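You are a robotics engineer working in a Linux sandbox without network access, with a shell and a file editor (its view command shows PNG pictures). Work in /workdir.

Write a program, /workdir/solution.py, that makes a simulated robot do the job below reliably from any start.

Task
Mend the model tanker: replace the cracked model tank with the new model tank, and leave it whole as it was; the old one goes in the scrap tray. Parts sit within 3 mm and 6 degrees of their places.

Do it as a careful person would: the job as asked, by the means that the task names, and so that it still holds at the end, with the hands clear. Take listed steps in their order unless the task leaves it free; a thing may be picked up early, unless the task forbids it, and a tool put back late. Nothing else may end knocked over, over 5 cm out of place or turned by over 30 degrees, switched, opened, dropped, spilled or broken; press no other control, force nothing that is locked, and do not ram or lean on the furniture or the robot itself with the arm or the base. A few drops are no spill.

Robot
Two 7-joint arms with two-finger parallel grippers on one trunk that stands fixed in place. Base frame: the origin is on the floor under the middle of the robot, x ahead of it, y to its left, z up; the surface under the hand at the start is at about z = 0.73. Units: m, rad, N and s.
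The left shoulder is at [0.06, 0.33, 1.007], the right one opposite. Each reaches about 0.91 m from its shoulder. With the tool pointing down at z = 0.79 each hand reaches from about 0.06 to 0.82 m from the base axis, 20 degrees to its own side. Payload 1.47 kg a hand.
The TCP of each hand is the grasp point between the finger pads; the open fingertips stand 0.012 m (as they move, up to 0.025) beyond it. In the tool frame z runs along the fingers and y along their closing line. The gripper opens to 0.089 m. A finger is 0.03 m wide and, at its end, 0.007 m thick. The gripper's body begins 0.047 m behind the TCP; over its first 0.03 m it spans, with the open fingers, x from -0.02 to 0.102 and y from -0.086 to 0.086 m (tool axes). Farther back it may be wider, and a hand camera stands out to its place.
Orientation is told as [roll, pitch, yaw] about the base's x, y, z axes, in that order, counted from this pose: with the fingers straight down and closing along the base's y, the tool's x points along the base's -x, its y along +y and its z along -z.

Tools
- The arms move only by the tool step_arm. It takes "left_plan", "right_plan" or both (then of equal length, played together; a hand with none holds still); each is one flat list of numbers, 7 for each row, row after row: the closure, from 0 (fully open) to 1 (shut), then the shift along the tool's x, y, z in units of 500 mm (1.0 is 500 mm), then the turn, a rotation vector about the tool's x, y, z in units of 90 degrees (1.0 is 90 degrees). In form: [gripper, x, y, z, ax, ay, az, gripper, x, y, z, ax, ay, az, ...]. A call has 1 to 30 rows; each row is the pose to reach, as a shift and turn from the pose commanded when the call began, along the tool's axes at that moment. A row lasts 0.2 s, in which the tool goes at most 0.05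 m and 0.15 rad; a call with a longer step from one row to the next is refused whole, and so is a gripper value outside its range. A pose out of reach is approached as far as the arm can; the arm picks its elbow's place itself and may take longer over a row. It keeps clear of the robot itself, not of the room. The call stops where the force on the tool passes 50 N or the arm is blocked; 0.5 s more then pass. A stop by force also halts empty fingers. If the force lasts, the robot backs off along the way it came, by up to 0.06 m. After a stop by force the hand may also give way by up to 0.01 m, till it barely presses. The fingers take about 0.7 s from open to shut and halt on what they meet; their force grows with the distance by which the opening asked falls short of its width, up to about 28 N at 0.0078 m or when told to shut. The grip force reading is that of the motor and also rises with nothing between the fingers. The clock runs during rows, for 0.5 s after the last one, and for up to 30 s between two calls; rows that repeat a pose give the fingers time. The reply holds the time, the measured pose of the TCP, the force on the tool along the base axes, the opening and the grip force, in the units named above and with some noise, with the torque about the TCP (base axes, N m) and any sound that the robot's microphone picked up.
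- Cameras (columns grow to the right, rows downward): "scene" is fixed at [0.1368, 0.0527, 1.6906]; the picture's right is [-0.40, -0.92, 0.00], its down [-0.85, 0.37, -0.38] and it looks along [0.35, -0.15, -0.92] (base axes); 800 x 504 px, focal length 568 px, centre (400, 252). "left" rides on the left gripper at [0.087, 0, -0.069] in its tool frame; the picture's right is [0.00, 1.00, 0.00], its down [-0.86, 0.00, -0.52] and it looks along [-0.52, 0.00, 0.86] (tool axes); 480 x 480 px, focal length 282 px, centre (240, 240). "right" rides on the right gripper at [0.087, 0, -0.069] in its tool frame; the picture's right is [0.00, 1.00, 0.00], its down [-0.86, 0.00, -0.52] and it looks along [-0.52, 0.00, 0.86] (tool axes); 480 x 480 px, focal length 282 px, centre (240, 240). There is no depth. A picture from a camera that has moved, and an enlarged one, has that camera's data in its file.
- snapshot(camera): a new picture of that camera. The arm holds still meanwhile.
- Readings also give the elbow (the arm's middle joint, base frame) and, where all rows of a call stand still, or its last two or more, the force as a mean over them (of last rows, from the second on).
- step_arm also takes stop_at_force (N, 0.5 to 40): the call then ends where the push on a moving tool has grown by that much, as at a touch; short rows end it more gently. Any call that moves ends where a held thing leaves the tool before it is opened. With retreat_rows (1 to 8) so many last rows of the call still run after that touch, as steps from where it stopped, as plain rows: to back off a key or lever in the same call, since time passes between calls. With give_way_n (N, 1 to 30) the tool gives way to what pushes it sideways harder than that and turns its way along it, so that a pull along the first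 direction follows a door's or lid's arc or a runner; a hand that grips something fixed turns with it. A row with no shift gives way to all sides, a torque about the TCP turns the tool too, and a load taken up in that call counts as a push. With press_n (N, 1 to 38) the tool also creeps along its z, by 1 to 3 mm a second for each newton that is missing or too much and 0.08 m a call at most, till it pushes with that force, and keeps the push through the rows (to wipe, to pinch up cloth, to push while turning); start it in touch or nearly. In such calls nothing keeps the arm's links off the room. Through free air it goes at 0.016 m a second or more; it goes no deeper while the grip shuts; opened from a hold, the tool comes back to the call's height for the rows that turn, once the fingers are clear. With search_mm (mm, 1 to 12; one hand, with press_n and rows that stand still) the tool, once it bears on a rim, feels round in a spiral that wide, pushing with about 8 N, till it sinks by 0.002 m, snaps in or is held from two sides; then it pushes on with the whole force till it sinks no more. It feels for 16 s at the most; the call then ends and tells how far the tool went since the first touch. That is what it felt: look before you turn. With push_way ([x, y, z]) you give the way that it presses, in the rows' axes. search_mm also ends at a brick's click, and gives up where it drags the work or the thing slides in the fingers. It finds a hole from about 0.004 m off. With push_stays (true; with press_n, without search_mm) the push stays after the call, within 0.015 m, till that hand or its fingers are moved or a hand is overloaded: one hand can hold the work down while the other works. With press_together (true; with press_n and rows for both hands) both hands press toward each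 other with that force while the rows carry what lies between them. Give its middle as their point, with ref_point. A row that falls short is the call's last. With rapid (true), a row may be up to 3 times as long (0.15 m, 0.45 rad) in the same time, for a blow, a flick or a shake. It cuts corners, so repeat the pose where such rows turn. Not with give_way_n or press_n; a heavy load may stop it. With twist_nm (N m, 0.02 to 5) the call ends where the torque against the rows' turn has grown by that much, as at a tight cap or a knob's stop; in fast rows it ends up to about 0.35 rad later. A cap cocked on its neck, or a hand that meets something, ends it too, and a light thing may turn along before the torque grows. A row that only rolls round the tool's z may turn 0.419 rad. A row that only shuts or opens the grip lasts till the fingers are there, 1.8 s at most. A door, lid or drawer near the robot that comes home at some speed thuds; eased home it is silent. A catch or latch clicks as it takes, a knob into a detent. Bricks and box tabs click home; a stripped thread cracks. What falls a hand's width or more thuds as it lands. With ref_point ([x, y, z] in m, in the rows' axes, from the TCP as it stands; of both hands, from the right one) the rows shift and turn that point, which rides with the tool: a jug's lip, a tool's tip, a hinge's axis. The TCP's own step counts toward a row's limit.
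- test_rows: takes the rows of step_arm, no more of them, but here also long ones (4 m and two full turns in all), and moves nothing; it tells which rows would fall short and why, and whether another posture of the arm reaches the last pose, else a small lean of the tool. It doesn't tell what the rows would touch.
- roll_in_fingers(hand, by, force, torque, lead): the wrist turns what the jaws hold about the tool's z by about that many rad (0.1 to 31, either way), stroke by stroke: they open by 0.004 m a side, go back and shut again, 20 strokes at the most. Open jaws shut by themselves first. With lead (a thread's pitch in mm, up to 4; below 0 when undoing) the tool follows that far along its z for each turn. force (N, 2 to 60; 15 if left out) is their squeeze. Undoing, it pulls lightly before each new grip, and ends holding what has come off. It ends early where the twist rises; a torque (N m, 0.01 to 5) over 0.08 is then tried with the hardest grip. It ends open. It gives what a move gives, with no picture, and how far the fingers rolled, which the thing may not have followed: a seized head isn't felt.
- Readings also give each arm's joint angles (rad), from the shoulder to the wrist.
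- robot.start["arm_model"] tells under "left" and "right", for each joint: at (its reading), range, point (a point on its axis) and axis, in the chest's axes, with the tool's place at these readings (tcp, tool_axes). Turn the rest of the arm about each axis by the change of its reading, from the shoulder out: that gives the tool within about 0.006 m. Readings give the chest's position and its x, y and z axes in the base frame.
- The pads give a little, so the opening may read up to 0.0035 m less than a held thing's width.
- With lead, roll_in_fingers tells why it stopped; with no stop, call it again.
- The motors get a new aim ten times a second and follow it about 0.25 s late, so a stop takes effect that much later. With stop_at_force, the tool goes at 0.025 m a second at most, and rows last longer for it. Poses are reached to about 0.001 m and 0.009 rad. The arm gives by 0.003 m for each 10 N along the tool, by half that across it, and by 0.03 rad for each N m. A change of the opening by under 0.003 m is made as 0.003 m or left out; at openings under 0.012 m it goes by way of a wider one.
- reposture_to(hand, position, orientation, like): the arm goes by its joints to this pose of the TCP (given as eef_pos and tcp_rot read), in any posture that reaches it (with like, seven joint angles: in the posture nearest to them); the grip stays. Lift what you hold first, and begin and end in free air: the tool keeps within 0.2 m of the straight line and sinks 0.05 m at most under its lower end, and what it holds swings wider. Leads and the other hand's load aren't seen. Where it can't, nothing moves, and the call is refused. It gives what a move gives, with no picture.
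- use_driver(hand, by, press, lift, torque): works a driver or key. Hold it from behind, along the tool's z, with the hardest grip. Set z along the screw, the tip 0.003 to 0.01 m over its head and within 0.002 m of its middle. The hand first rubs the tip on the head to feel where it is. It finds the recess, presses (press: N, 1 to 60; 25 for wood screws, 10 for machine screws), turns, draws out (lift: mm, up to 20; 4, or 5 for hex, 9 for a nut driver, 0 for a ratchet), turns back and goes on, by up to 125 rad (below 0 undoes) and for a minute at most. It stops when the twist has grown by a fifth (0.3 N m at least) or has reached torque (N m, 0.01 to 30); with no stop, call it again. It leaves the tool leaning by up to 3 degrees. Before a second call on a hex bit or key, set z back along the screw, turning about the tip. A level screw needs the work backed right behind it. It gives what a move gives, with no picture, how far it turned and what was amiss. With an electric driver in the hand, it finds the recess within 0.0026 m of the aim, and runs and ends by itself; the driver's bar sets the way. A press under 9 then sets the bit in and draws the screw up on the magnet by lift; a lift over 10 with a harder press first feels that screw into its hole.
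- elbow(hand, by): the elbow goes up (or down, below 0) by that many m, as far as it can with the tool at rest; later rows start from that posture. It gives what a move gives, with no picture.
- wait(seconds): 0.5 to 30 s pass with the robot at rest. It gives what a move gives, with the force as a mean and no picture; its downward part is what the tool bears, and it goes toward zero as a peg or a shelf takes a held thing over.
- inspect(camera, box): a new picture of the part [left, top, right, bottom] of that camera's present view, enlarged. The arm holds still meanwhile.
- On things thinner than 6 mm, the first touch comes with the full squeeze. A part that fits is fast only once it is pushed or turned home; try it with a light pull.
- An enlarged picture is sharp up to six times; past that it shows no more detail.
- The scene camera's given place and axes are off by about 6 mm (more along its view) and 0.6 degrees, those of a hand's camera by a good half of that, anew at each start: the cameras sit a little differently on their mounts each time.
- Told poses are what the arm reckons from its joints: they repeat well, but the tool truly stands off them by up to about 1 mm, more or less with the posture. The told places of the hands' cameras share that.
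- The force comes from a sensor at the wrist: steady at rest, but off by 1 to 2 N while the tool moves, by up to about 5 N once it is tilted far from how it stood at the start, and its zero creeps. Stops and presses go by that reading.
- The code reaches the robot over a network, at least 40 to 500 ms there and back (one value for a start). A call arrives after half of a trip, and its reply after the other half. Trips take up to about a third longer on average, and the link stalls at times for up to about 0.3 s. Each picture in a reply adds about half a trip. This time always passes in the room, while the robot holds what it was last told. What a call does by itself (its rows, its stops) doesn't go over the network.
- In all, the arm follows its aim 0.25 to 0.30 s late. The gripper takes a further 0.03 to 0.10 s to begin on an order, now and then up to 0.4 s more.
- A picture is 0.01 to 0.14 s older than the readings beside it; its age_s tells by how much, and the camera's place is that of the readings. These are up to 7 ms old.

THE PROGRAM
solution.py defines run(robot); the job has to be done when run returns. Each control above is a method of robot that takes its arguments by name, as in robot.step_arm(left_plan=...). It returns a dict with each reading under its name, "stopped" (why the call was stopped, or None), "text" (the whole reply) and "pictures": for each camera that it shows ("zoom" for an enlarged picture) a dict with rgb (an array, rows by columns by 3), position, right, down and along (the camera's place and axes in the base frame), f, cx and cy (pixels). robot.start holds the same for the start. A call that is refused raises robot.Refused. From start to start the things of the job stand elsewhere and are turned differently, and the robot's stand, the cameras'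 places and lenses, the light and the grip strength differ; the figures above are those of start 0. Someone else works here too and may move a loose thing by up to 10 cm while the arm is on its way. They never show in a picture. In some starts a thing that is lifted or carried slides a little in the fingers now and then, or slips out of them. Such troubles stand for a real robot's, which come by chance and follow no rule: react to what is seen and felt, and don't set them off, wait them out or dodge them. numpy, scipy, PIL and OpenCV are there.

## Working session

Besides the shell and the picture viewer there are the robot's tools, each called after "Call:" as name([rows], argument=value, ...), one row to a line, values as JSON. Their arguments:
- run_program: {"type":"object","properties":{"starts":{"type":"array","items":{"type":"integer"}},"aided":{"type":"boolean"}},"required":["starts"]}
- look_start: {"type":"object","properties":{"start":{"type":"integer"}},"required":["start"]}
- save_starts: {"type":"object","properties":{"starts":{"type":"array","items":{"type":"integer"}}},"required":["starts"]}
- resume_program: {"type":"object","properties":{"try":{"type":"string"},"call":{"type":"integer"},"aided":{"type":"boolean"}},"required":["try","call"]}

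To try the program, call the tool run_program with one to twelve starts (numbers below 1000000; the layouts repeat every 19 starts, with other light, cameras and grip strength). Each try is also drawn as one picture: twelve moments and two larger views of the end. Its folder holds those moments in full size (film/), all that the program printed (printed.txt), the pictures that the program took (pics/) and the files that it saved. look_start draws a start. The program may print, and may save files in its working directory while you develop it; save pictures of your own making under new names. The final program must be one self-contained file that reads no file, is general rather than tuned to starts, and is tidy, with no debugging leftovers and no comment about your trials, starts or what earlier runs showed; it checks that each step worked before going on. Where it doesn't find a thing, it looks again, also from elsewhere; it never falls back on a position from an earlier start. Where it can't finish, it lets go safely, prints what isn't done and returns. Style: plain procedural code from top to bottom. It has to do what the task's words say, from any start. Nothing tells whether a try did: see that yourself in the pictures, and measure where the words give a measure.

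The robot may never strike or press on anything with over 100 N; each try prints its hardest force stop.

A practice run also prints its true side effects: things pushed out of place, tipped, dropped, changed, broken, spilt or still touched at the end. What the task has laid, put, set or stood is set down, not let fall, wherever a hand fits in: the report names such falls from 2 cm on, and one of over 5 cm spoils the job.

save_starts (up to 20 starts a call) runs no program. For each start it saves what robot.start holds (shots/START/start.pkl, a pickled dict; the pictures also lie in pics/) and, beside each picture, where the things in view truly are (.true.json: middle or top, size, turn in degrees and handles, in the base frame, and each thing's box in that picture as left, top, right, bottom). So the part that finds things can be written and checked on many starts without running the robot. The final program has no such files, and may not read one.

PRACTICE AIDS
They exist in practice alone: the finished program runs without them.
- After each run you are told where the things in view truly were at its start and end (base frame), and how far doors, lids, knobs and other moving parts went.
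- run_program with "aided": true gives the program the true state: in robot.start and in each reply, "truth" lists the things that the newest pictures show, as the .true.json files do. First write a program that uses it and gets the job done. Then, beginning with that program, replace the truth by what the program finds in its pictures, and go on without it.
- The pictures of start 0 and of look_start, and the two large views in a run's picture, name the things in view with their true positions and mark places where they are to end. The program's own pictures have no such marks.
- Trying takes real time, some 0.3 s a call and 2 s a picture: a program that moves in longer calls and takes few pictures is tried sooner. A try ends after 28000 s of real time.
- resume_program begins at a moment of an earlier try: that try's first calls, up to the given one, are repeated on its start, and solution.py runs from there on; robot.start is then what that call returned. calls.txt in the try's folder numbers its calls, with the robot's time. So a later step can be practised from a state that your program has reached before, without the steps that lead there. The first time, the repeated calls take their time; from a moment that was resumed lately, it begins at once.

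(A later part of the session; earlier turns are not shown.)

```bash
cd /workdir && cat dev/build.py && sed -n 1,400p solution.py
```

```text
import glob, sys
src = ''.join(open(f).read() for f in sorted(glob.glob('/workdir/src/[a-z]_*.py')))
if 'final' in sys.argv:
    src = '\n'.join(l for l in src.split('\n') if not l.endswith('#DEV')).rstrip() + '\n'
for f in sys.argv[1:]:
    if f.endswith('.py'): src += '\n' + open(f).read()
open('/workdir/solution.py', 'w').write(src); compile(src, 's', 'exec'); print(src.count('\n'), 'lines')
"""Mend the model tanker: swap its cracked tank for the new one.

The ladder and the two straps are taken off and stood on the board, the cracked
tank goes into the scrap tray, the new tank into the pocket of the deck, and the
straps and the ladder go back. Things are found by their colours in the pictures
of the hand cameras and measured by fitting their outlines to the edges there.

Lengths are in mm, angles in rad, and poses are 4 x 4 matrices.
"""
import itertools
import re
from types import SimpleNamespace as Record

import cv2
import numpy as np
from numpy.linalg import inv, norm
from scipy.ndimage import binary_fill_holes, binary_propagation, gaussian_filter1d
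from scipy.spatial import cKDTree
from scipy.spatial.transform import Rotation


# ---------------------------------------------------------------------------
# Poses
# ---------------------------------------------------------------------------

def frame(shift=(0, 0, 0), turn=(0, 0, 0)):
    """The pose with this position and rotation vector."""
    pose = np.eye(4)
    pose[:3, :3] = Rotation.from_rotvec(turn).as_matrix()
    pose[:3, 3] = shift
    return pose


def change(start, end):
    """Shift and rotation vector (six numbers) from one pose to another, in the first one's axes."""
    step = inv(start) @ end
    return np.r_[step[:3, 3], Rotation.from_matrix(step[:3, :3]).as_rotvec()]


def moved(pose, step):
    """The pose after a step of six numbers in its own axes."""
    return pose @ frame(step[:3], step[3:])


def raised(pose, by):
    return frame((0, 0, by)) @ pose


def apply(pose, points):
    return points @ pose[:3, :3].T + pose[:3, 3]


def apply_each(poses, points):
    return points @ np.swapaxes(poses[..., :3, :3], -1, -2) + poses[..., None, :3, 3]


def wrap(angle):
    return (angle + np.pi) % (2 * np.pi) - np.pi


def agree(one, other, shift, turn):
    """Whether two poses differ by less than this shift and this turn."""
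    step = change(one, other)
    return norm(step[:3]) < shift and norm(step[3:]) < turn


def squared(pose):
    """The pose with its steepest axis made vertical."""
    axis = np.argmax(abs(pose[2, :3]))
    lean = np.cross(pose[:3, axis] * np.sign(pose[2, axis]), (0, 0, 1))
    return pose @ frame(turn=lean @ pose[:3, :3])


EITHER_END = [np.eye(4), frame(turn=(0, 0, np.pi))]
POINT_DOWN = np.diag([-1.0, 1.0, -1.0, 1.0])


# ---------------------------------------------------------------------------
# Shapes: each is a list of convex solids, with z up from its foot and x along the tanker
# ---------------------------------------------------------------------------

RUNG = 10
DIRECTIONS = np.array([d for d in itertools.product(range(-2, 3), repeat=3) if max(map(abs, d)) == 2], float)
DIRECTIONS /= norm(DIRECTIONS, axis=1, keepdims=True)


def solid(points, colour, traced=True):
    """The hull of some points. One that isn't traced only hides what lies behind it."""
    return Record(points=points, colour=colour, traced=traced, extent=(points @ DIRECTIONS.T).max(0))


def pair(points, colour, traced=True):
    """A solid and its mirror image on the other side."""
    return [solid(points * [1, side, 1], colour, traced) for side in (1, -1)]


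def placed_at(pose, shape):
    return [solid(apply(pose, part.points), part.colour, part.traced) for part in shape]


def rounded(points, radius):
    return (np.array(points, float)[:, None] + DIRECTIONS * radius).reshape(-1, 3)


def box(xs, ys, zs, radius=0):
    corners = np.array(list(itertools.product(*[(low + radius, high - radius) for low, high in (xs, ys, zs)])), float)
    return rounded(corners, radius) if radius else corners


def lattice(xs, ys, zs, step=8):
    """Points that fill a box."""
    axes = [np.linspace(low, high, int(np.ceil((high - low) / step)) + 1) for low, high in (xs, ys, zs)]
    return np.stack(np.meshgrid(*axes), axis=-1).reshape(-1, 3)


def disc(radius, z, count=24):
    around = np.arange(count) * 2 * np.pi / count
    return np.c_[radius * np.cos(around), radius * np.sin(around), np.full(count, z)]


def plate(half_x, half_y, radius, zs):
    """A flat box with rounded corners."""
    return (box((radius - half_x, half_x - radius), (radius - half_y, half_y - radius), zs)[:, None]
            + disc(radius, 0, 16)).reshape(-1, 3)


def chassis_shape():
    cab_side = [(-124.9, 47), (-124.9, 70.7), (-116.7, 94.2), (-73.2, 94.2), (-73.2, 47)]
    shape = [solid(box((-147.6, 111.6), (-50, 50), (0, 13), 1.2), 'wood'),
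             solid(box((-131, 74), (-36.5, 36.5), (14, 40)), 'black', traced=False),
             solid(box((-66, 90), (-36, 36), (41, 51)), 'deck'),
             solid(box((-50.5, 50.5), (-15.6, 15.6), (51.02, 51.03)), 'shade'),
             solid(rounded([(x, y, z) for x, z in cab_side for y in (-31.7, 31.7)], 3), 'red'),
             solid(box((-109.7, -101.1), (-21.9, 21.9), (95.8, 102.8), 2.1), 'blue'),
             solid(box((66.2, 90.1), (-34.9, 34.9), (50.9, 85.4), 2.6), 'red')]
    for x in (-36, 36):
        shape += pair(box((x - 7.4, x + 7.4), (27.2, 31.6), (51.02, 51.03)), 'black')
    shape += pair(box((-125.1, -72.9), (34.8, 34.9), (60.8, 66.4)), 'white')
    return shape + pair(box((70.2, 86.4), (35, 35.1), (54, 81.3)), 'white')


def tank_shape(colour):
    circle = disc(1, 0, 48)[:, :2]
    section = np.sign(circle) * abs(circle) ** 0.55
    body = [np.c_[np.full(48, end * x), section * (27 - inset, 21.1 - inset) + (0, 27.8)]
            for end in (-1, 1) for x, inset in ((57.4, 0), (59.2, 0.75), (59.9, 2.5))]
    cap = [disc(8, 48.6), disc(8, 51.2), disc(4.8, 52.6), disc(0.5, 53.4)]
    return [solid(np.vstack(body), colour), solid(np.vstack(cap), 'cream'),
            solid(box((-50.1, 50.1), (-15, 15), (0, 7)), 'black')]


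def strap_shape():
    return ([solid(box((-6.9, 6.9), (-31.15, 31.15), (49.4, 52.9), 0.8), 'silver')]
            + pair(box((-6.9, 6.9), (27.5, 31.15), (0, 49.4)), 'silver')
            + pair(box((-6.8, 6.8), (14.8, 17.4), (51.9, 59.4), 0.7), 'silver'))


def ladder_shape():
    rung = np.vstack([disc(1.2, y, 12) for y in (-12, 12)])[:, [0, 2, 1]]
    return (pair(box((-65.8, 65.8), (11.1, 14), (0, 9.8), 0.45), 'yellow')
            + [solid(rung + (x, 0, 5.1), 'yellow') for x in range(-60, 61, RUNG)])


def tray_shape():
    rim = [(-79, 48.2, 22.4), (79, 48.2, 22.4)], [(83.2, -44, 22.4), (83.2, 44, 22.4)]
    return ([solid(rounded(bar, 1.6) * (side, side, 1), 'tin') for bar in rim for side in (1, -1)]
            + [solid(plate(80, 45, 6, (0, 4)), 'tin', traced=False)])


def tip_depth(opening):
    """How far the fingertips stand beyond the TCP; they swing on links."""
    return np.sqrt(55 ** 2 - (opening / 2 - 9) ** 2) - 30


def gripper_shape(opening):
    """Fingers, their links and the gripper's body, in the tool frame."""
    tip = np.array([0, opening / 2, tip_depth(opening)])
    pad = plate(14.3, 18.5, 1.7, (0.17, 1.88))[:, [0, 2, 1]] + tip - (0, 0, 18.5)
    back = plate(16.55, 18, 2.6, (1.88, 6.93))[:, [0, 2, 1]] + tip - (0, 0, 18)
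    rib = box((-10.05, 10.05), (6.93, 12.8), (-45, -12.6)) + tip
    inner = np.vstack([box((-19, 19), (2, 19), (-60, -42)) + tip, box((-19, 19), (10, 70), (-80, -70))])
    outer = np.vstack([box((-10, 10), (8, 19), (-60, -42)), box((-10, 10), (35, 55), (-75, -57))]) + tip
    return (pair(pad, 'black') + pair(back, 'black') + pair(rib, 'black')
            + pair(inner, 'black', traced=False) + pair(outer, 'black', traced=False)
            + [solid(box((-20, 20), (-60, 60), (-80, -46)), 'white', traced=False)])


def gripper_points(opening):
    """Points on all that could bump into something: fingers, links, camera and wrist."""
    tip = np.array([0, opening / 2, tip_depth(opening)])
    half = np.vstack([lattice((-16.5, 16.5), (0, 7), (-36, 0), 12) + tip,
                      lattice((-10, 10), (13, 13), (-13, -13)) + tip,
                      lattice((-19, 19), (2, 22), (-42, -42)) + tip,
                      lattice((-12, 12), (22, 42), (-55, -55)) + tip,
                      lattice((-20, 20), (0, 70), (-47, -47), 12),
                      lattice((20, 104), (0, 30), (-47, -47), 12),
                      lattice((112, 112), (0, 30), (-90, -60), 15),
                      lattice((-62, 48), (0, 48), (-190, -80), 55)])
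    return np.vstack([half, half * (1, -1, 1)])


def corners_of(shape):
    return np.vstack([part.points for part in shape])


def ray_lengths(part, origins, rays):
    """How many times its own length each ray goes before it enters a solid; inf where it misses."""
    slope = rays @ DIRECTIONS.T
    length = (part.extent - origins @ DIRECTIONS.T) / np.where(abs(slope) < 1e-12, 1e-12, slope)
    enter = np.where(slope < -1e-12, length, -np.inf).max(1)
    leave = np.where(slope >= -1e-12, length, np.inf).min(1)
    return np.where((enter <= leave) & (leave > 0), enter, np.inf)


# ---------------------------------------------------------------------------
# Measuring a pose from the edges in a picture
# ---------------------------------------------------------------------------

CAMERA_ERROR = np.array([0.5, 0.5, 0.5, 0.002, 0.002, 0.002])


def project(view, points):
    """Pixels of points that are given in the camera's axes."""
    return points[..., :2] / np.maximum(points[..., 2:], 1) * view.f + view.centre


def sample(image, pixels):
    pixels = pixels.astype(np.float32)
    return cv2.remap(image, pixels[..., 0], pixels[..., 1], cv2.INTER_LINEAR)


def outline(view, shape, pose, others, spacing=6):
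    """Points on the visible outlines of a shape (camera axes), and the outward normals in the picture.

    The pose and those of the others, pairs of shape and pose, are in the camera's axes.
    """
    points, normals, owners = [], [], []
    for index, part in enumerate(shape):
        corners = apply(pose, part.points)
        if not part.traced or corners[:, 2].min() < 10:
            continue
        hull = cv2.convexHull(project(view, corners).astype(np.float32), returnPoints=False)[:, 0]
        corners = corners[np.r_[hull, hull[0]]]
        pixels = project(view, corners)
        sides = np.diff(pixels, axis=0)
        run = np.r_[0, np.cumsum(norm(sides, axis=1))]
        at = np.arange(spacing / 2, run[-1], spacing)
        rays = np.c_[corners[:, :2], np.ones(len(corners))] / corners[:, 2:]
        x, y, nearness = (np.interp(at, run, column) for column in rays.T)
        along = sides[np.searchsorted(run, at) - 1]
        points += list(np.c_[x, y, np.ones(len(at))] / nearness[:, None])
        normals += list(along[:, ::-1] * (1, -1) / norm(along, axis=1, keepdims=True))
        owners += [index] * len(at)
    points, normals, owners = np.reshape(points, (-1, 3)), np.reshape(normals, (-1, 2)), np.array(owners, int)
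    pixels = project(view, points)
    keep = ((pixels > 6) & (pixels < np.array(view.rgb.shape[1::-1]) - 7)).all(1)
    colours = np.array([part.colour for part in shape])[owners]
    aside = np.c_[normals, np.zeros(len(points))] * points[:, 2:] * 2 / view.f
    for other_shape, other_pose in [(shape, pose)] + others:
        back = inv(other_pose)
        for index, part in enumerate(other_shape):
            test = np.flatnonzero(keep & ((owners != index) | (other_shape is not shape)))
            outer, inner = ((ray_lengths(part, back[:3, 3], (points[test] + side * aside[test]) @ back[:3, :3].T) - 1)
                            * points[test, 2] for side in (1, -1))
            blends_in = (colours[test] == part.colour) & (outer < 12)
            keep[test] = (np.minimum(outer, inner) > -2) & ~blends_in
    return points[keep], normals[keep]


def edge_evidence(view, shape, pose, others, reach=26):
    """For each outline point: how a step of the pose moves it along its normal, and the
    offsets (mm) and strengths of the picture's edges there, and the size of a pixel."""
    points, normals = outline(view, shape, pose, others)
    if len(points) == 0:
        return np.zeros((0, 6)), np.zeros((0, 2 * reach + 1)), np.zeros((0, 2 * reach + 1)), np.zeros(0)
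    steps = np.arange(-reach - 4, reach + 5.0)
    lines = project(view, points)[:, None] + normals[:, None] * steps[:, None]
    along = normals[:, None, ::-1] * (1, -1)
    profiles = np.mean([sample(view.rgb, lines + along * k) for k in range(-2, 3)], axis=0)
    slope = norm(gaussian_filter1d(profiles, 1.0, axis=1, order=1), axis=2)
    before, here, after = slope[:, 3:-5], slope[:, 4:-4], slope[:, 5:-3]
    peak = (here > before) & (here >= after) & (here > 2.5)
    offsets = steps[4:-4] + np.clip(0.5 * (before - after) / (before - 2 * here + after - 1e-9), -0.5, 0.5)
    pixel = points[:, 2] / view.f
    push = np.c_[normals, -(normals * points[:, :2]).sum(1) / points[:, 2]] @ pose[:3, :3]
    levers = np.c_[push, np.cross(apply(inv(pose), points), push)]
    return levers, offsets * pixel[:, None], np.where(peak, here / (here + 12), 0), pixel


def best_grid_step(evidence, spread):
    """The step in the three freest directions that brings most of the outline onto edges."""
    levers, _, strengths, pixel = evidence
    sway = spread * np.sqrt((levers ** 2).mean(0))
    freest = np.argsort(-sway)[:3]
    steps = np.zeros((15 ** 3, 6))
    steps[:, freest] = np.array(list(itertools.product(np.linspace(-2, 2, 15), repeat=3))) * spread[freest]
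    cell = max(1.0, 0.17 * sway.max() / np.median(pixel))
    strengths = np.pad(np.minimum(gaussian_filter1d(strengths, cell, axis=1) * cell * 2.5, 0.7), ((0, 0), (1, 1)))
    width = strengths.shape[1]
    columns = np.clip(np.rint(steps @ levers.T / pixel).astype(int) + width // 2, 0, width - 1)
    score = strengths[np.arange(len(pixel)), columns].mean(1)
    return steps[np.argmax(score * (1 - 0.01 * ((steps / spread) ** 2).sum(1)))]


def settle(evidence, step, slack, centre, spread):
    """The step near this one that lays the outline best on the edges; it is drawn toward the centre."""
    levers, offsets, strengths, pixel = evidence
    rows = np.arange(len(pixel))
    for width in np.geomspace(slack, slack / 2, 4):
        width = np.maximum(width, 0.7 * pixel)
        weights = strengths * np.exp(-0.5 * ((offsets - (levers @ step)[:, None]) / width[:, None]) ** 2)
        chosen = weights.argmax(1)
        weighted = levers.T * weights[rows, chosen] / (2 * width) ** 2
        step = np.linalg.solve(weighted @ levers + np.diag(spread ** -2),
                               weighted @ offsets[rows, chosen] + centre / spread ** 2)
    return step


def fit(shape, guess, spread, cameras, leeway=0.3):
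    """The pose near the guess that suits the edges best, and the share of the outline found on edges.

    spread: how far the guess may be off, as six numbers in its own axes.
    cameras: for each picture its view, its pose and what else stands there (shapes and poses).
    leeway: how near to an edge a point of the outline has to be to count as on it. Several
    pictures never quite agree, so each of them may first shift the outline a little for itself.
    """
    pose, spread = guess, np.array(spread, float)
    for stage, slack in enumerate((1.2, 0.8, 0.4, 0.25)):
        each = [edge_evidence(view, shape, inv(eye) @ pose, [(s, inv(eye) @ p) for s, p in others])
                for view, eye, others in cameras]
        evidence = [np.concatenate(column) for column in zip(*each)]
        if len(evidence[0]) < 15:
            return guess, 0.0
        step = best_grid_step(evidence, spread) if stage == 0 else np.zeros(6)
        step = settle(evidence, step, slack, -change(guess, pose), spread)
        pose = moved(pose, step)
    on_edge = []
    for evidence in each:
        (levers, offsets, strengths, pixel), own = evidence, step
        for slack in (1.2, 0.5, 0.25) if len(each) > 1 else ():
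            own = settle(evidence, own, slack, step, CAMERA_ERROR)
        near = abs(offsets - (levers @ own)[:, None]) < np.maximum(0.8 * pixel, leeway)[:, None]
        on_edge += list((near & (strengths > 0)).any(1))
    return pose, np.mean(on_edge)


# ---------------------------------------------------------------------------
# Finding things by their colours
# ---------------------------------------------------------------------------

# Ranges of hue (degrees), saturation and lightness, counted from the board's own colour.
COLOURS = {'red': ((-30, 7), (0.36, 9), (-9, 9)),
           'pink': ((4, 38), (0.4, 0.95), (-9, 9)),
           'wood': ((12, 48), (0.25, 0.7), (-1, 0.4)),
           'yellow': ((46, 88), (0.35, 9), (-9, 9)),
           'blue': ((-130, -65), (0.25, 9), (-9, 9)),
           'silver': ((-95, 5), (0.07, 0.3), (-0.3, 9)),
           'tin': ((-100, 0), (0.07, 0.3), (-1, 9)),
           'board': ((-999, 999), (-1, 0.07), (-0.8, 0.4))}
LOOKALIKES = {'red': ['red'], 'pink': ['wood'], 'yellow': [],
              'silver': ['silver', 'tin', 'deck', 'shade', 'white', 'cream']}
CELL = 4.0
GROUND = np.stack(np.meshgrid(np.arange(200, 1000, CELL), np.arange(-650, 650, CELL), indexing='ij'), axis=-1)


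def camera_of(view):
    return view.tool @ view.arm.mount


def pixels_of(view, points):
    return project(view, apply(inv(camera_of(view)), points))


def uncovered(view, bodies, colours=None):
    """0 where the picture shows one of these shapes at its pose (in one of these colours), else 1."""
    mask = np.ones(view.rgb.shape[:2], np.float32)
    solids = [(apply(pose, part.points), part.colour) for shape, pose in bodies for part in shape]
    for points, colour in sorted(solids, key=lambda placed: placed[0][:, 2].max()):
        corners = apply(inv(camera_of(view)), points)
        if corners[:, 2].min() > 1:
            hull = cv2.convexHull(np.rint(project(view, corners)).astype(np.int32))
            cv2.fillConvexPoly(mask, hull, float(colours is not None and colour not in colours))
    return cv2.erode(mask, np.ones((5, 5), np.uint8))


def sort_colours(view, level):
    """Gives the view a map for each colour. The board's tint is followed from picture to picture."""
    logs = np.log(cv2.GaussianBlur(view.rgb, (0, 0), 1.0) + 6)
    tints = np.dstack([logs[..., 0] - logs[..., 1], logs[..., 1] - logs[..., 2], logs.mean(2)])
    middle = GROUND[50:150:2, 90:-90:2]
    pixels = pixels_of(view, np.dstack([middle, np.full(middle.shape[:2], level)]))
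    seen = sample(tints, pixels)[sample(uncovered(view, view.own), pixels) > 0.99]
    if view.arm.tint is None:
        view.arm.tint = np.median(seen, axis=0)
    for _ in range(4):
        alike = seen[norm(seen[:, :2] - view.arm.tint[:2], axis=1) < 0.045]
        if len(alike) > 100:
            view.arm.tint = np.median(alike, axis=0)
    red, yellow, light = np.moveaxis(tints - view.arm.tint, 2, 0)
    saturation = np.hypot(red, yellow)
```

```bash
cd /workdir && sed -n 400,860p solution.py
```

```text
    saturation = np.hypot(red, yellow)
    measures = np.degrees(np.arctan2(yellow, red)), saturation, light
    view.colours = {}
    for name, ranges in COLOURS.items():
        shares = [np.clip(np.minimum(value - low, high - value) / blur + 0.5, 0, 1)
                  for value, (low, high), blur in zip(measures, ranges, (8, 0.25 * saturation + 0.01, 0.15))]
        view.colours[name] = np.prod(shares, axis=0).astype(np.float32)


def ground_map(views, masks, colour, ground, height):
    """How much of a colour the pictures show at these places, all taken to lie at one height."""
    total, count = 0, 1e-6
    for view, mask in zip(views, masks):
        pixels = pixels_of(view, np.dstack([ground, np.full(ground.shape[:2], height)]))
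        blur = 1.5 * view.f / max(camera_of(view)[2, 3] - height, 100)
        total = total + sample(cv2.GaussianBlur(view.colours[colour] * mask, (0, 0), blur), pixels)
        count = count + sample(mask, pixels)
    return total / np.maximum(count, 1)


def top_view(shape):
    """A grid of points over an upright shape, dropped onto it, and the colour met by each."""
    corners = corners_of(shape)
    axes = [np.arange(low - 10, high + 10, 2.3) for low, high in zip(corners.min(0)[:2], corners.max(0))]
    points = np.array(list(itertools.product(*axes, [200.0])))
    drops = np.array([ray_lengths(part, points, np.array([[0, 0, -1.0]])) for part in shape])
    met = np.isfinite(drops.min(0))
    points[met, 2] -= drops.min(0)[met]
    return points, np.where(met, np.array([part.colour for part in shape])[drops.argmin(0)], '')


def colour_marks(shape):
    """For each telling colour of a shape: points that show it from above, and points around them that don't."""
    points, colours = top_view(shape)
    marks = {}
    for colour in sorted(set(colours) & set(COLOURS)):
        inside = points[colours == colour]
        gap, nearest = cKDTree(inside[:, :2]).query(points[:, :2])
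        around = np.c_[points[:, :2], inside[nearest, 2]][(gap > 4) & (gap < 10)]
        marks[colour] = [np.random.default_rng(0).permutation(group)[:60] for group in (inside, around)]
    return marks


def scan(marks, views, masks, level, ground, count):
    """The likeliest upright poses, on this part of the ground, of the thing with these marks."""
    edge = 45
    rows, columns = ground.shape[:2]
    maps, best, best_yaw = {}, np.full((rows, columns), -1.0), np.zeros((rows, columns))
    for yaw in np.radians(np.arange(0, 360, 5)):
        score = np.zeros((rows, columns), np.float32)
        for colour, groups in marks.items():
            for points, sign in zip(groups, (1, -1)):
                for x, y, z in np.rint(apply(frame(turn=(0, 0, yaw)), points) / (CELL, CELL, 8)).astype(int):
                    if (colour, z) not in maps:
                        maps[colour, z] = np.pad(ground_map(views, masks, colour, ground, level + 8 * z), edge)
                    shifted = maps[colour, z][edge + x:edge + x + rows, edge + y:edge + y + columns]
                    score += shifted * (sign / len(points))
        best_yaw[score > best] = yaw
        best = np.maximum(best, score)
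    poses, top = [], best.max()
    while len(poses) < count and best.max() > max(0.6 * top, 0.05):
        cell = np.unravel_index(best.argmax(), best.shape)
        poses.append(frame((*ground[cell], level), (0, 0, best_yaw[cell])))
        best[norm(ground - ground[cell], axis=2) < 14] = -1
    return poses


def skin_of(shape):
    """Points spread over a shape's faces, and for each of DIRECTIONS how much each of them shows
    from there; that counts negative on faces that don't have the main colour."""
    corners = corners_of(shape)
    points = np.random.default_rng(0).uniform(corners.min(0) - 1, corners.max(0) + 1, (25000, 3))
    heights = np.array([points @ DIRECTIONS.T - part.extent for part in shape])
    nearest = heights.max(2).argmin(0)
    heights = heights[nearest, np.arange(len(points))]
    chosen = np.flatnonzero((heights.max(1) > 0) & (heights.max(1) < 0.6))[:720]
    points, normals = points[chosen], DIRECTIONS[heights[chosen].argmax(1)]
    signs = np.array([1 if part.colour == shape[0].colour else -1 for part in shape])[nearest[chosen]]
    unhidden = [np.all([np.isinf(ray_lengths(part, points, way[None])) for part in shape], axis=0)
                for way in DIRECTIONS]
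    return points - normals, np.maximum(DIRECTIONS @ normals.T, 0) * unhidden * signs


def signs_of(colour, view, others, area):
    """A map of what speaks for a part of this colour in an area of the ground, and what against it.

    Silvery patches that reach into the area from outside are the leaflet's paper.
    """
    eye, pixels = camera_of(view), np.indices(view.rgb.shape[1::-1]).T
    rays = np.dstack([(pixels - view.centre) / view.f, np.ones(pixels.shape[:2])]) @ eye[:3, :3].T
    within = area[cells_of(eye[:3, 3] + rays * (TABLE - eye[2, 3]) / np.minimum(rays[..., 2:], -0.01))]
    silvery = view.colours['silver'] > 0.3
    paper = binary_fill_holes(binary_propagation(silvery & ~within, mask=silvery))
    shown = view.colours[colour] * (0.2 + 0.8 * uncovered(view, others, LOOKALIKES[colour])) * ~paper
    return (shown - 0.15 - 0.4 * view.colours['board']) * uncovered(view, view.own) * within


def tumble_search(shape, views, images, ground, heights):
    """Poses of a part that may lie any way up on this ground, the likeliest first.

    Random poses are nudged about and thinned out by the signs that the images show on their faces,
    and by whether they rest on what stands there, at these heights.
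    """
    random, (surface, showing) = np.random.default_rng(0), skin_of(shape)

    def signs_at(points, blur):
        return [sample(cv2.GaussianBlur(image, (0, 0), blur), pixels_of(view, points))
                for view, image in zip(views, images)]

    def merit(poses, blur):
        points = apply_each(poses, surface[::blur ** 2])
        gaps = (points[..., 2] - heights[cells_of(points)]).min(1)
        total = -abs(gaps - np.clip(gaps, -4, 18)) / 50
        for view, signs in zip(views, signs_at(points, blur)):
            sight = (camera_of(view)[:3, 3] - points[:, :1]) @ poses[:, :3, :3]
            total += np.mean(signs * showing[(sight[:, 0] @ DIRECTIONS.T).argmax(1), ::blur ** 2], axis=1)
        return total

    def nudged(poses, size):
        steps, pivots = np.tile(np.eye(4), (len(poses), 1, 1)), random.choice(surface, len(poses))
        amounts = random.standard_t(2, (len(poses), 6)) * (random.random((len(poses), 6)) < 0.35) * size
        steps[:, :3, :3] = Rotation.from_rotvec(0.04 * amounts[:, 3:]).as_matrix()
        steps[:, :3, 3] = pivots - apply_each(steps, pivots[:, None])[:, 0] + amounts[:, :3]
        return poses @ steps

    count = 30000
    places = np.c_[random.choice(ground, 10 ** 6), np.full(10 ** 6, TABLE + 70)]
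    places += random.uniform(-1, 1, places.shape) * (2, 2, 70)
    odds = np.maximum(sum(signs_at(places.reshape(1000, -1, 3), 1)).ravel().astype(float), 1e-3) ** 3
    yaws = Rotation.from_rotvec(random.uniform(-np.pi, np.pi, (count, 1)) * (0, 0, 1))
    leans = Rotation.from_rotvec(random.normal(0, 0.4, (count, 3)) * random.integers(0, 2, (count, 1)))
    poses = np.tile(np.eye(4), (count, 1, 1))
    poses[:, :3, :3] = (leans * yaws * Rotation.create_group('O')[random.integers(0, 24, count)]).as_matrix()
    poses[:, :3, 3] = (random.choice(places, count, p=odds / odds.sum())
                       - apply_each(poses, random.choice(surface, (count, 1)))[:, 0])
    for count, rounds, size in ((2000, 25, 3), (500, 50, 2), (80, 80, 1)):
        merits = merit(poses, size)
        best = np.argsort(-merits)[:count]
        poses, merits = poses[best], merits[best]
        for _ in range(rounds):
            rivals = nudged(poses, size)
            gains = merit(rivals, size) - merits
            poses[gains > 0], merits = rivals[gains > 0], merits + np.maximum(gains, 0)
    return poses[np.argsort(-merits)]


def likeness(shape, pose, cameras):
    """The share of a shape that shows its proper colours, less half the share of its surroundings
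    that does, and half the share of a tank's cap that shows the colour of a tank's body."""
    totals, counts = np.zeros(3), np.zeros(3)
    for view, eye, others in cameras:
        corners = project(view, apply(inv(eye) @ pose, corners_of(shape)))
        low, high = np.clip([corners.min(0) - 12, corners.max(0) + 12], 0, view.rgb.shape[0] - 1)
        pixels = np.random.default_rng(0).uniform(low, high, (900, 2))
        rays = np.c_[(pixels - view.centre) / view.f, np.ones(len(pixels))]
        depths = [ray_lengths(part, back[:3, 3], rays @ back[:3, :3].T)
                  for parts, back in [(s, inv(p) @ eye) for s, p in [(shape, pose)] + others] for part in parts]
        first = np.where(np.isfinite(np.min(depths, axis=0)), np.argmin(depths, axis=0), -1)
        area = np.prod(high - low) / len(pixels)
        met = np.array([part.colour for part in shape] + [''])[np.minimum(first, len(shape))]
        for colour in {part.colour for part in shape} & set(COLOURS):
            zones = np.array([met == colour, first < 0, (met == 'cream') & (colour in ('red', 'pink'))])
            totals += area * zones @ sample(view.colours[colour], pixels[None])[0]
            counts += area * zones.sum(1)
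    return totals / np.maximum(counts, 150) @ (1, -0.5, -0.5)


# ---------------------------------------------------------------------------
# Arms and cameras. Here and below, a step that fails raises RuntimeError.
# ---------------------------------------------------------------------------

FULLY_OPEN = 89.0
REACH = 636
ROW_UNITS = np.array([500, 500, 500, np.pi / 2, np.pi / 2, np.pi / 2])


def tool_pose(reply, name):
    turn = Rotation.from_euler('xyz', reply[name + '_tcp_rot']).as_rotvec()
    return frame(np.multiply(reply[name + '_eef_pos'], 1000), turn) @ POINT_DOWN


def camera_pose(picture):
    axes = np.c_[picture['right'], picture['down'], picture['along']]
    return frame(np.multiply(picture['position'], 1000), Rotation.from_matrix(axes).as_rotvec())


def new_arm(start, name, heard):
    """pose is the tool's measured pose and aim the commanded one; told_mount and mount are the
    camera's told and true places on the tool; twist is the angle of the upper arm about itself;
    tare is the force that was read just before the hand last gripped or touched something."""
    pose = tool_pose(start, name)
    mount = inv(pose) @ camera_pose(start['pictures'][name])
    shoulder = np.add(start['chest position'], start['arm_model'][name]['point'][0]) * 1000
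    return Record(name=name, side=np.sign(shoulder[1]), shoulder=shoulder, on=None, pose=pose, aim=pose,
                  opening=start[name + '_opening'] * 1000, asked=FULLY_OPEN, holds=None, grasp=None, heard=heard,
                  force=np.zeros(3), tare=np.zeros(3), told_mount=mount, mount=None, looks=1, tint=None,
                  resting=False, twist=0, outmost=np.inf)


def wrist_of(pose):
    return pose[..., :3, 3] - 247 * pose[..., :3, 2]


def stretch(arm, pose):
    """The distance from shoulder to wrist joint with the tool at this pose; the arm is straight at 649."""
    way, axis = wrist_of(pose) - arm.shoulder, pose[..., :3, 2]
    return np.hypot(norm(np.cross(way, axis), axis=-1) - 76, (way * axis).sum(-1))


def bearing(arm, pose):
    """The direction of the wrist from the shoulder."""
    way = wrist_of(pose) - arm.shoulder
    return np.arctan2(way[..., 1], way[..., 0])


def wrist_turn(arm, pose):
    """The angle of the last joint: 0 with the camera on the far side, and never to pass through pi."""
    return wrap(np.arctan2(-pose[..., 0, 1], pose[..., 1, 1]) + np.pi - bearing(arm, pose))


def hand_pose(position, camera_side, lean=0.0):
    """Fingers down, the camera toward the bearing camera_side, and leaning so that it looks more steeply."""
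    return frame(position, (0, 0, camera_side + np.pi)) @ frame(turn=(0, lean, 0)) @ POINT_DOWN


def drawn_in(arm, pose, limit=REACH):
    """The pose, shifted toward the shoulder if it needs more stretch than this."""
    while stretch(arm, pose) > limit:
        pose = frame(np.r_[arm.shoulder[:2] - pose[:2, 3], 0] / 400) @ pose
    return pose


def withdrawn(pose, by):
    """The tool drawn up as steeply as it can be without a finger nearing what lies between them."""
    up, pose = (0, 0, 1) - pose[..., 2:3, 1] * pose[..., :3, 1], pose.copy()
    pose[..., :3, 3] += by * up / (norm(up, axis=-1, keepdims=True) + 1e-9)
    return pose


def poses_between(arm, start, end, pace):
    """The rows of a way that is as straight as the reach allows, turning the way round that the wrist allows."""
    swing = wrist_turn(arm, end) + bearing(arm, end) - wrist_turn(arm, start) - bearing(arm, start)
    lean = change(frame(turn=(0, 0, swing)) @ start, end)[3:]
    shift = end[:3, 3] - start[:3, 3]
    count = int(max(norm(shift) / pace, (abs(swing) + norm(lean)) / min(0.13, 0.02 * pace))) + 1
    limit = max(REACH, stretch(arm, start), stretch(arm, end)) + 0.5
    poses = []
    for share in np.arange(1, count + 1) / count:
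        pose = frame(turn=(0, 0, swing * share)) @ start @ frame(turn=lean * share)
        pose[:3, 3] = start[:3, 3] + shift * share
        poses.append(drawn_in(arm, pose, limit))
    return poses


def has_reached(arm, target, slack):
    """Whether the tool is at the target, but for some slack and for what the arm gives under its load."""
    slack += 1.3 * norm(arm.force)
    return agree(arm.pose, target, slack, slack / 90)


def listen(arm, reply):
    """Notes the sounds of the straps' catches: a snap as one takes, a pop as one lets go."""
    for line in reply['text'].splitlines():
        if line.startswith('heard'):
            arm.heard += re.findall('snap|pop', line)


def take_readings(arm, reply):
    arm.pose = tool_pose(reply, arm.name)
    arm.force = np.array(reply[arm.name + '_wrist_force'])
    arm.opening = reply[arm.name + '_opening'] * 1000
    arm.twist = reply[arm.name + '_joint angles'][2]
    listen(arm, reply)
    if reply['stopped'] or not has_reached(arm, arm.aim, 4):
        arm.aim = arm.pose


def note_slip(robot, arm):
    """Shuts fingers that have given way, to learn whether the part still hangs between them. Gives that in words."""
    part = arm.holds
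    take_readings(arm, robot.step_arm(**{arm.name + '_plan': [1, 0, 0, 0, 0, 0, 0]}))
    if arm.opening > 0.5:
        part.pose = raised(part.pose, 25)
        return f'the {part.name} slipped down to the fingertips'
    arm.holds, part.pose, part.on, part.found = None, arm.pose @ part.pose, None, False
    return f'the {part.name} slipped out of the fingers'


def play(robot, arm, poses, **options):
    """Runs the rows. Tells whether they ended at a touch that was asked for."""
    arm.resting = False
    for first in range(0, len(poses), 24):
        batch = poses[first:first + 24]
        closure = np.clip(1 - arm.asked / FULLY_OPEN, 0, 1)
        rows = [np.r_[closure, change(arm.aim, pose) / ROW_UNITS] for pose in batch]
        reply = robot.step_arm(**{arm.name + '_plan': np.concatenate(rows).tolist()}, **options)
        arm.aim, opening = batch[-1], arm.opening
        take_readings(arm, reply)
        if arm.holds and arm.opening < max(opening - 6, 0.5):
            raise RuntimeError(note_slip(robot, arm))
        if reply['stopped']:
            if options and 'as was asked' in reply['stopped']:
                return True
            raise RuntimeError(reply['stopped'])
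        if not has_reached(arm, batch[-1], 8):
            raise RuntimeError(f'the {arm.name} hand fell short of its aim')
    return False


def move(robot, arm, *targets, pace=40, **options):
    """Goes in straight lines through the targets, by at most pace in a row."""
    poses = []
    for start, end in zip((arm.aim,) + targets, targets):
        poses += poses_between(arm, start, end, pace)
    return play(robot, arm, poses, **options)


def set_opening(robot, arm, opening):
    arm.asked = min(opening, FULLY_OPEN)
    play(robot, arm, [arm.aim])


def go_by_joints(robot, arm, pose):
    """Goes to a posture with the elbow straight above the arm, and so clear of the walls."""
    like = [-arm.side * bearing(arm, pose), 0, 0, 1.74, 0, 1.42, arm.side * wrist_turn(arm, pose)]
    reply = robot.reposture_to(hand=arm.name, position=(pose[:3, 3] / 1000).tolist(), like=np.array(like).tolist(),
                               orientation=Rotation.from_matrix((pose @ POINT_DOWN)[:3, :3]).as_euler('xyz').tolist())
    arm.aim = pose
    take_readings(arm, reply)


def picture_view(arm, picture):
    """own: the shapes and poses of the gripper and of what it holds."""
    tool = camera_pose(picture) @ inv(arm.told_mount)
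    held = [(arm.holds.shape, tool @ arm.holds.pose)] if arm.holds else []
    return Record(rgb=picture['rgb'].astype(np.float32), f=picture['f'], arm=arm, tool=tool,
                  centre=np.array([picture['cx'], picture['cy']]) - 0.5,
                  own=[(gripper_shape(arm.opening), tool)] + held)


def snapshot(robot, arm):
    """A picture of the hand's camera. The place told with it is finer than the tool's own reading."""
    reply = robot.snapshot(camera=arm.name)
    picture = reply['pictures'][arm.name]
    arm.looks += 1
    told = inv(arm.pose) @ camera_pose(picture)
    arm.told_mount = moved(arm.told_mount, change(arm.told_mount, told) / arm.looks)
    view = picture_view(arm, picture)
    arm.aim = moved(arm.aim, change(arm.aim, view.tool) / 2)
    return view


def calibrate(robot, arm):
    """Finds how the camera truly sits on the gripper, from the outlines of the open fingers."""
    views = [snapshot(robot, arm)]
    for part in ([0, 245, 200, 445], [280, 245, 480, 445]):
        views.append(picture_view(arm, robot.inspect(camera=arm.name, box=part)['pictures']['zoom']))
    fingers = placed_at(inv(arm.told_mount), gripper_shape(arm.opening))
    offset, support = np.eye(4), 0
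    for spread, chosen in (((4, 4, 7), views[:1]), ((2, 2, 3), views[:1]), ((2, 2, 2), views[1:])):
        offset, support = fit(fingers, offset, spread + (0.006,) * 3, [(view, np.eye(4), []) for view in chosen])
    if support < 0.5:
        raise RuntimeError(f'the {arm.name} camera does not show the fingers clearly')
    arm.mount = arm.told_mount @ inv(offset)


# ---------------------------------------------------------------------------
# The things of the job
# ---------------------------------------------------------------------------

TABLE, BOARD = 730.0, 9.0
BOARD_SIZE = np.array([320, 760])
QUARTER = np.pi / 2
KEEL = 0.9
ACROSS = {'x': (0, 0, QUARTER), 'y': (0, 0, 0), 'z': (QUARTER, 0, 0), 'y+z': (KEEL, 0, 0), 'y-z': (-KEEL, 0, 0)}
ALL_ROUND = np.arange(-16, 16) * np.pi / 16
ANY_FACE = [((0, 0, 0), 0), ((0, QUARTER, 0), 20), ((0, -QUARTER, 0), 20),
            ((QUARTER, 0, 0), 45), ((-QUARTER, 0, 0), 45), ((np.pi, 0, 0), 45)]


def grasps_of(shape, core, pinches):
    """The ways of holding a part, as tool poses in its own frame.

    A pinch is a point, the axis that the fingers close along, the width there, the tool's tilts about
    that axis and a cost. The fingertips stay inside the box core, and so off what the part lies on.
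    Only a proper grasp, from above and across the full width, will do for putting the part in its place.
    """
    grasps, (low, high) = [], np.transpose(core)
    for (point, axis, width, tilts, cost), end in itertools.product(pinches, EITHER_END):
        pinch, tips = frame(point, ACROSS[axis]), np.array([(x, 0, tip_depth(width)) for x in (-16.5, 16.5)])
        for tilt in tilts:
            tool = pinch @ end @ frame(turn=(0, tilt, 0)) @ POINT_DOWN @ frame((0, 0, 11 - tips[0, 2]))
            corners = apply(tool, tips)
            tool[:3, 3] += ((tool[:3, 2] < -0.6) * np.maximum(low - corners.min(0), 0)
                            - (tool[:3, 2] > 0.6) * np.maximum(corners.max(0) - high, 0))
            if apply(inv(tool), corners_of(shape))[:, 2].min() > -42:
                grasps += [Record(tool=tool @ frame((0, 0, -back)), pinch=pinch, width=width,
                                  opening=width + room, cost=cost + extra, proper=axis == 'y' and abs(tilt) < 0.6)
                           for room, back, extra in ((18, 0, 0), (8, 0, 5), (8, 4, 10))]
    return grasps


def tank_details(colour):
    """Of a part: stances are the turns in which it may be stood on the board, each with a cost;
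    peg is the corner that enters its seat first, at the slant (roll, pitch).

    A tank can also rest keeled over on the edge of its foot; stood less aslant, it sinks upright.
    """
    shape = tank_shape(colour)
    pinches = ([((x, 0, 30), 'y', 54.1, ALL_ROUND, abs(x) / 6) for x in (0, -30, 30)]
               + [((x, 0, 24.5), 'z', 48.9, ALL_ROUND, 8) for x in (-30, 30)]
               + [((0, y, 26.4), axis, 58.6, ALL_ROUND[13:20], 8) for y, axis in ((-1.1, 'y+z'), (1.1, 'y-z'))])
    return dict(shape=shape, grasps=grasps_of(shape, ((-58, 58), (-25, 25), (19.5, 47)), pinches),
                stances=ANY_FACE + [((0.42, 0, 0), 10), ((-0.42, 0, 0), 10)], peg=(50.1, 15), slant=(0.1, 0.05))


def strap_details():
    shape = strap_shape()
    pinches = ([((0, 0, z), 'y', 62.3, ALL_ROUND, cost) for z, cost in ((40, 0), (20, 6))]
               + [((0, y, 45), 'x', 13.8, ALL_ROUND, 8) for y in (-22, 22)]
               + [((0, y, 22), 'y', 3.7, (-QUARTER, QUARTER), 8) for y in (-29.3, 29.3)])
    return dict(shape=shape, grasps=grasps_of(shape, ((-5.4, 5.4), (-29, 29), (20, 57)), pinches),
                stances=ANY_FACE, peg=(6.9, 0), slant=(0, 0.2))


def ladder_details():
    """One that lies on its side is tipped, so that it sinks flat. It is alike either way up."""
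    shape = ladder_shape()
    pinches = ([((x, 0, 5), 'y', 28, ALL_ROUND, abs(x) / 3) for x in (0, -45, 45)]
               + [((0, y, 4.9), 'z', 9.8, ALL_ROUND, 8) for y in (-12.5, 12.5)])
    return dict(shape=shape, grasps=grasps_of(shape, ((-64, 64), (-12, 12), (2, 7.8)), pinches),
                stances=[((0, 0, 0), 0), ((1, 0, 0), 20), ((-1, 0, 0), 20)], peg=(0, 0), slant=(0, 0),
                twins=EITHER_END + [end @ frame((0, 0, 9.8), (np.pi, 0, 0)) for end in EITHER_END])


def new_thing(name, shape, on=None, pose=None, twins=EITHER_END, **details):
    """pose is counted from what the thing is on: the chassis, the tray, an arm or, if None, the floor.
    twins are the turns that leave it looking the same; bulk is a set of points that fill its box."""
    corners = corners_of(shape)
    return Record(name=name, shape=shape, on=on, pose=pose, found=on is not None, placed=False, fallen=False,
                  twins=twins, marks=colour_marks(shape), bulk=lattice(*zip(corners.min(0), corners.max(0))), **details)


def new_job(robot):
    """The parts are listed in the order in which they go home; seat is a part's pose there."""
    chassis = new_thing('chassis', chassis_shape(), twins=[np.eye(4)])
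    tray = new_thing('scrap tray', tray_shape())
    old = new_thing('cracked tank', on=chassis, pose=frame((0, 0, 45)), home=tray, seat=frame((0, 0, 4)),
                    **tank_details('pink'))
    new = new_thing('new tank', home=chassis, seat=old.pose, **tank_details('red'))
    *straps, ladder = [new_thing(name, on=chassis, pose=frame(seat), home=chassis, seat=frame(seat), **details)
                       for name, seat, details in (('front strap', (-36, 0, 45), strap_details()),
                                                   ('rear strap', (36, 0, 45), strap_details()),
                                                   ('ladder', (0, 0, 98), ladder_details()))]
    parts, heard = [old, new, *straps, ladder], []
    return Record(robot=robot, arms=[new_arm(robot.start, name, heard) for name in ('left', 'right')], heard=heard,
                  chassis=chassis, tray=tray, tanks=[old, new], straps=straps, ladder=ladder, parts=parts,
                  things=[chassis, tray] + parts, level=TABLE + BOARD, board=None, on_board=None, free=None,
                  surveys=0, failures=[])
```

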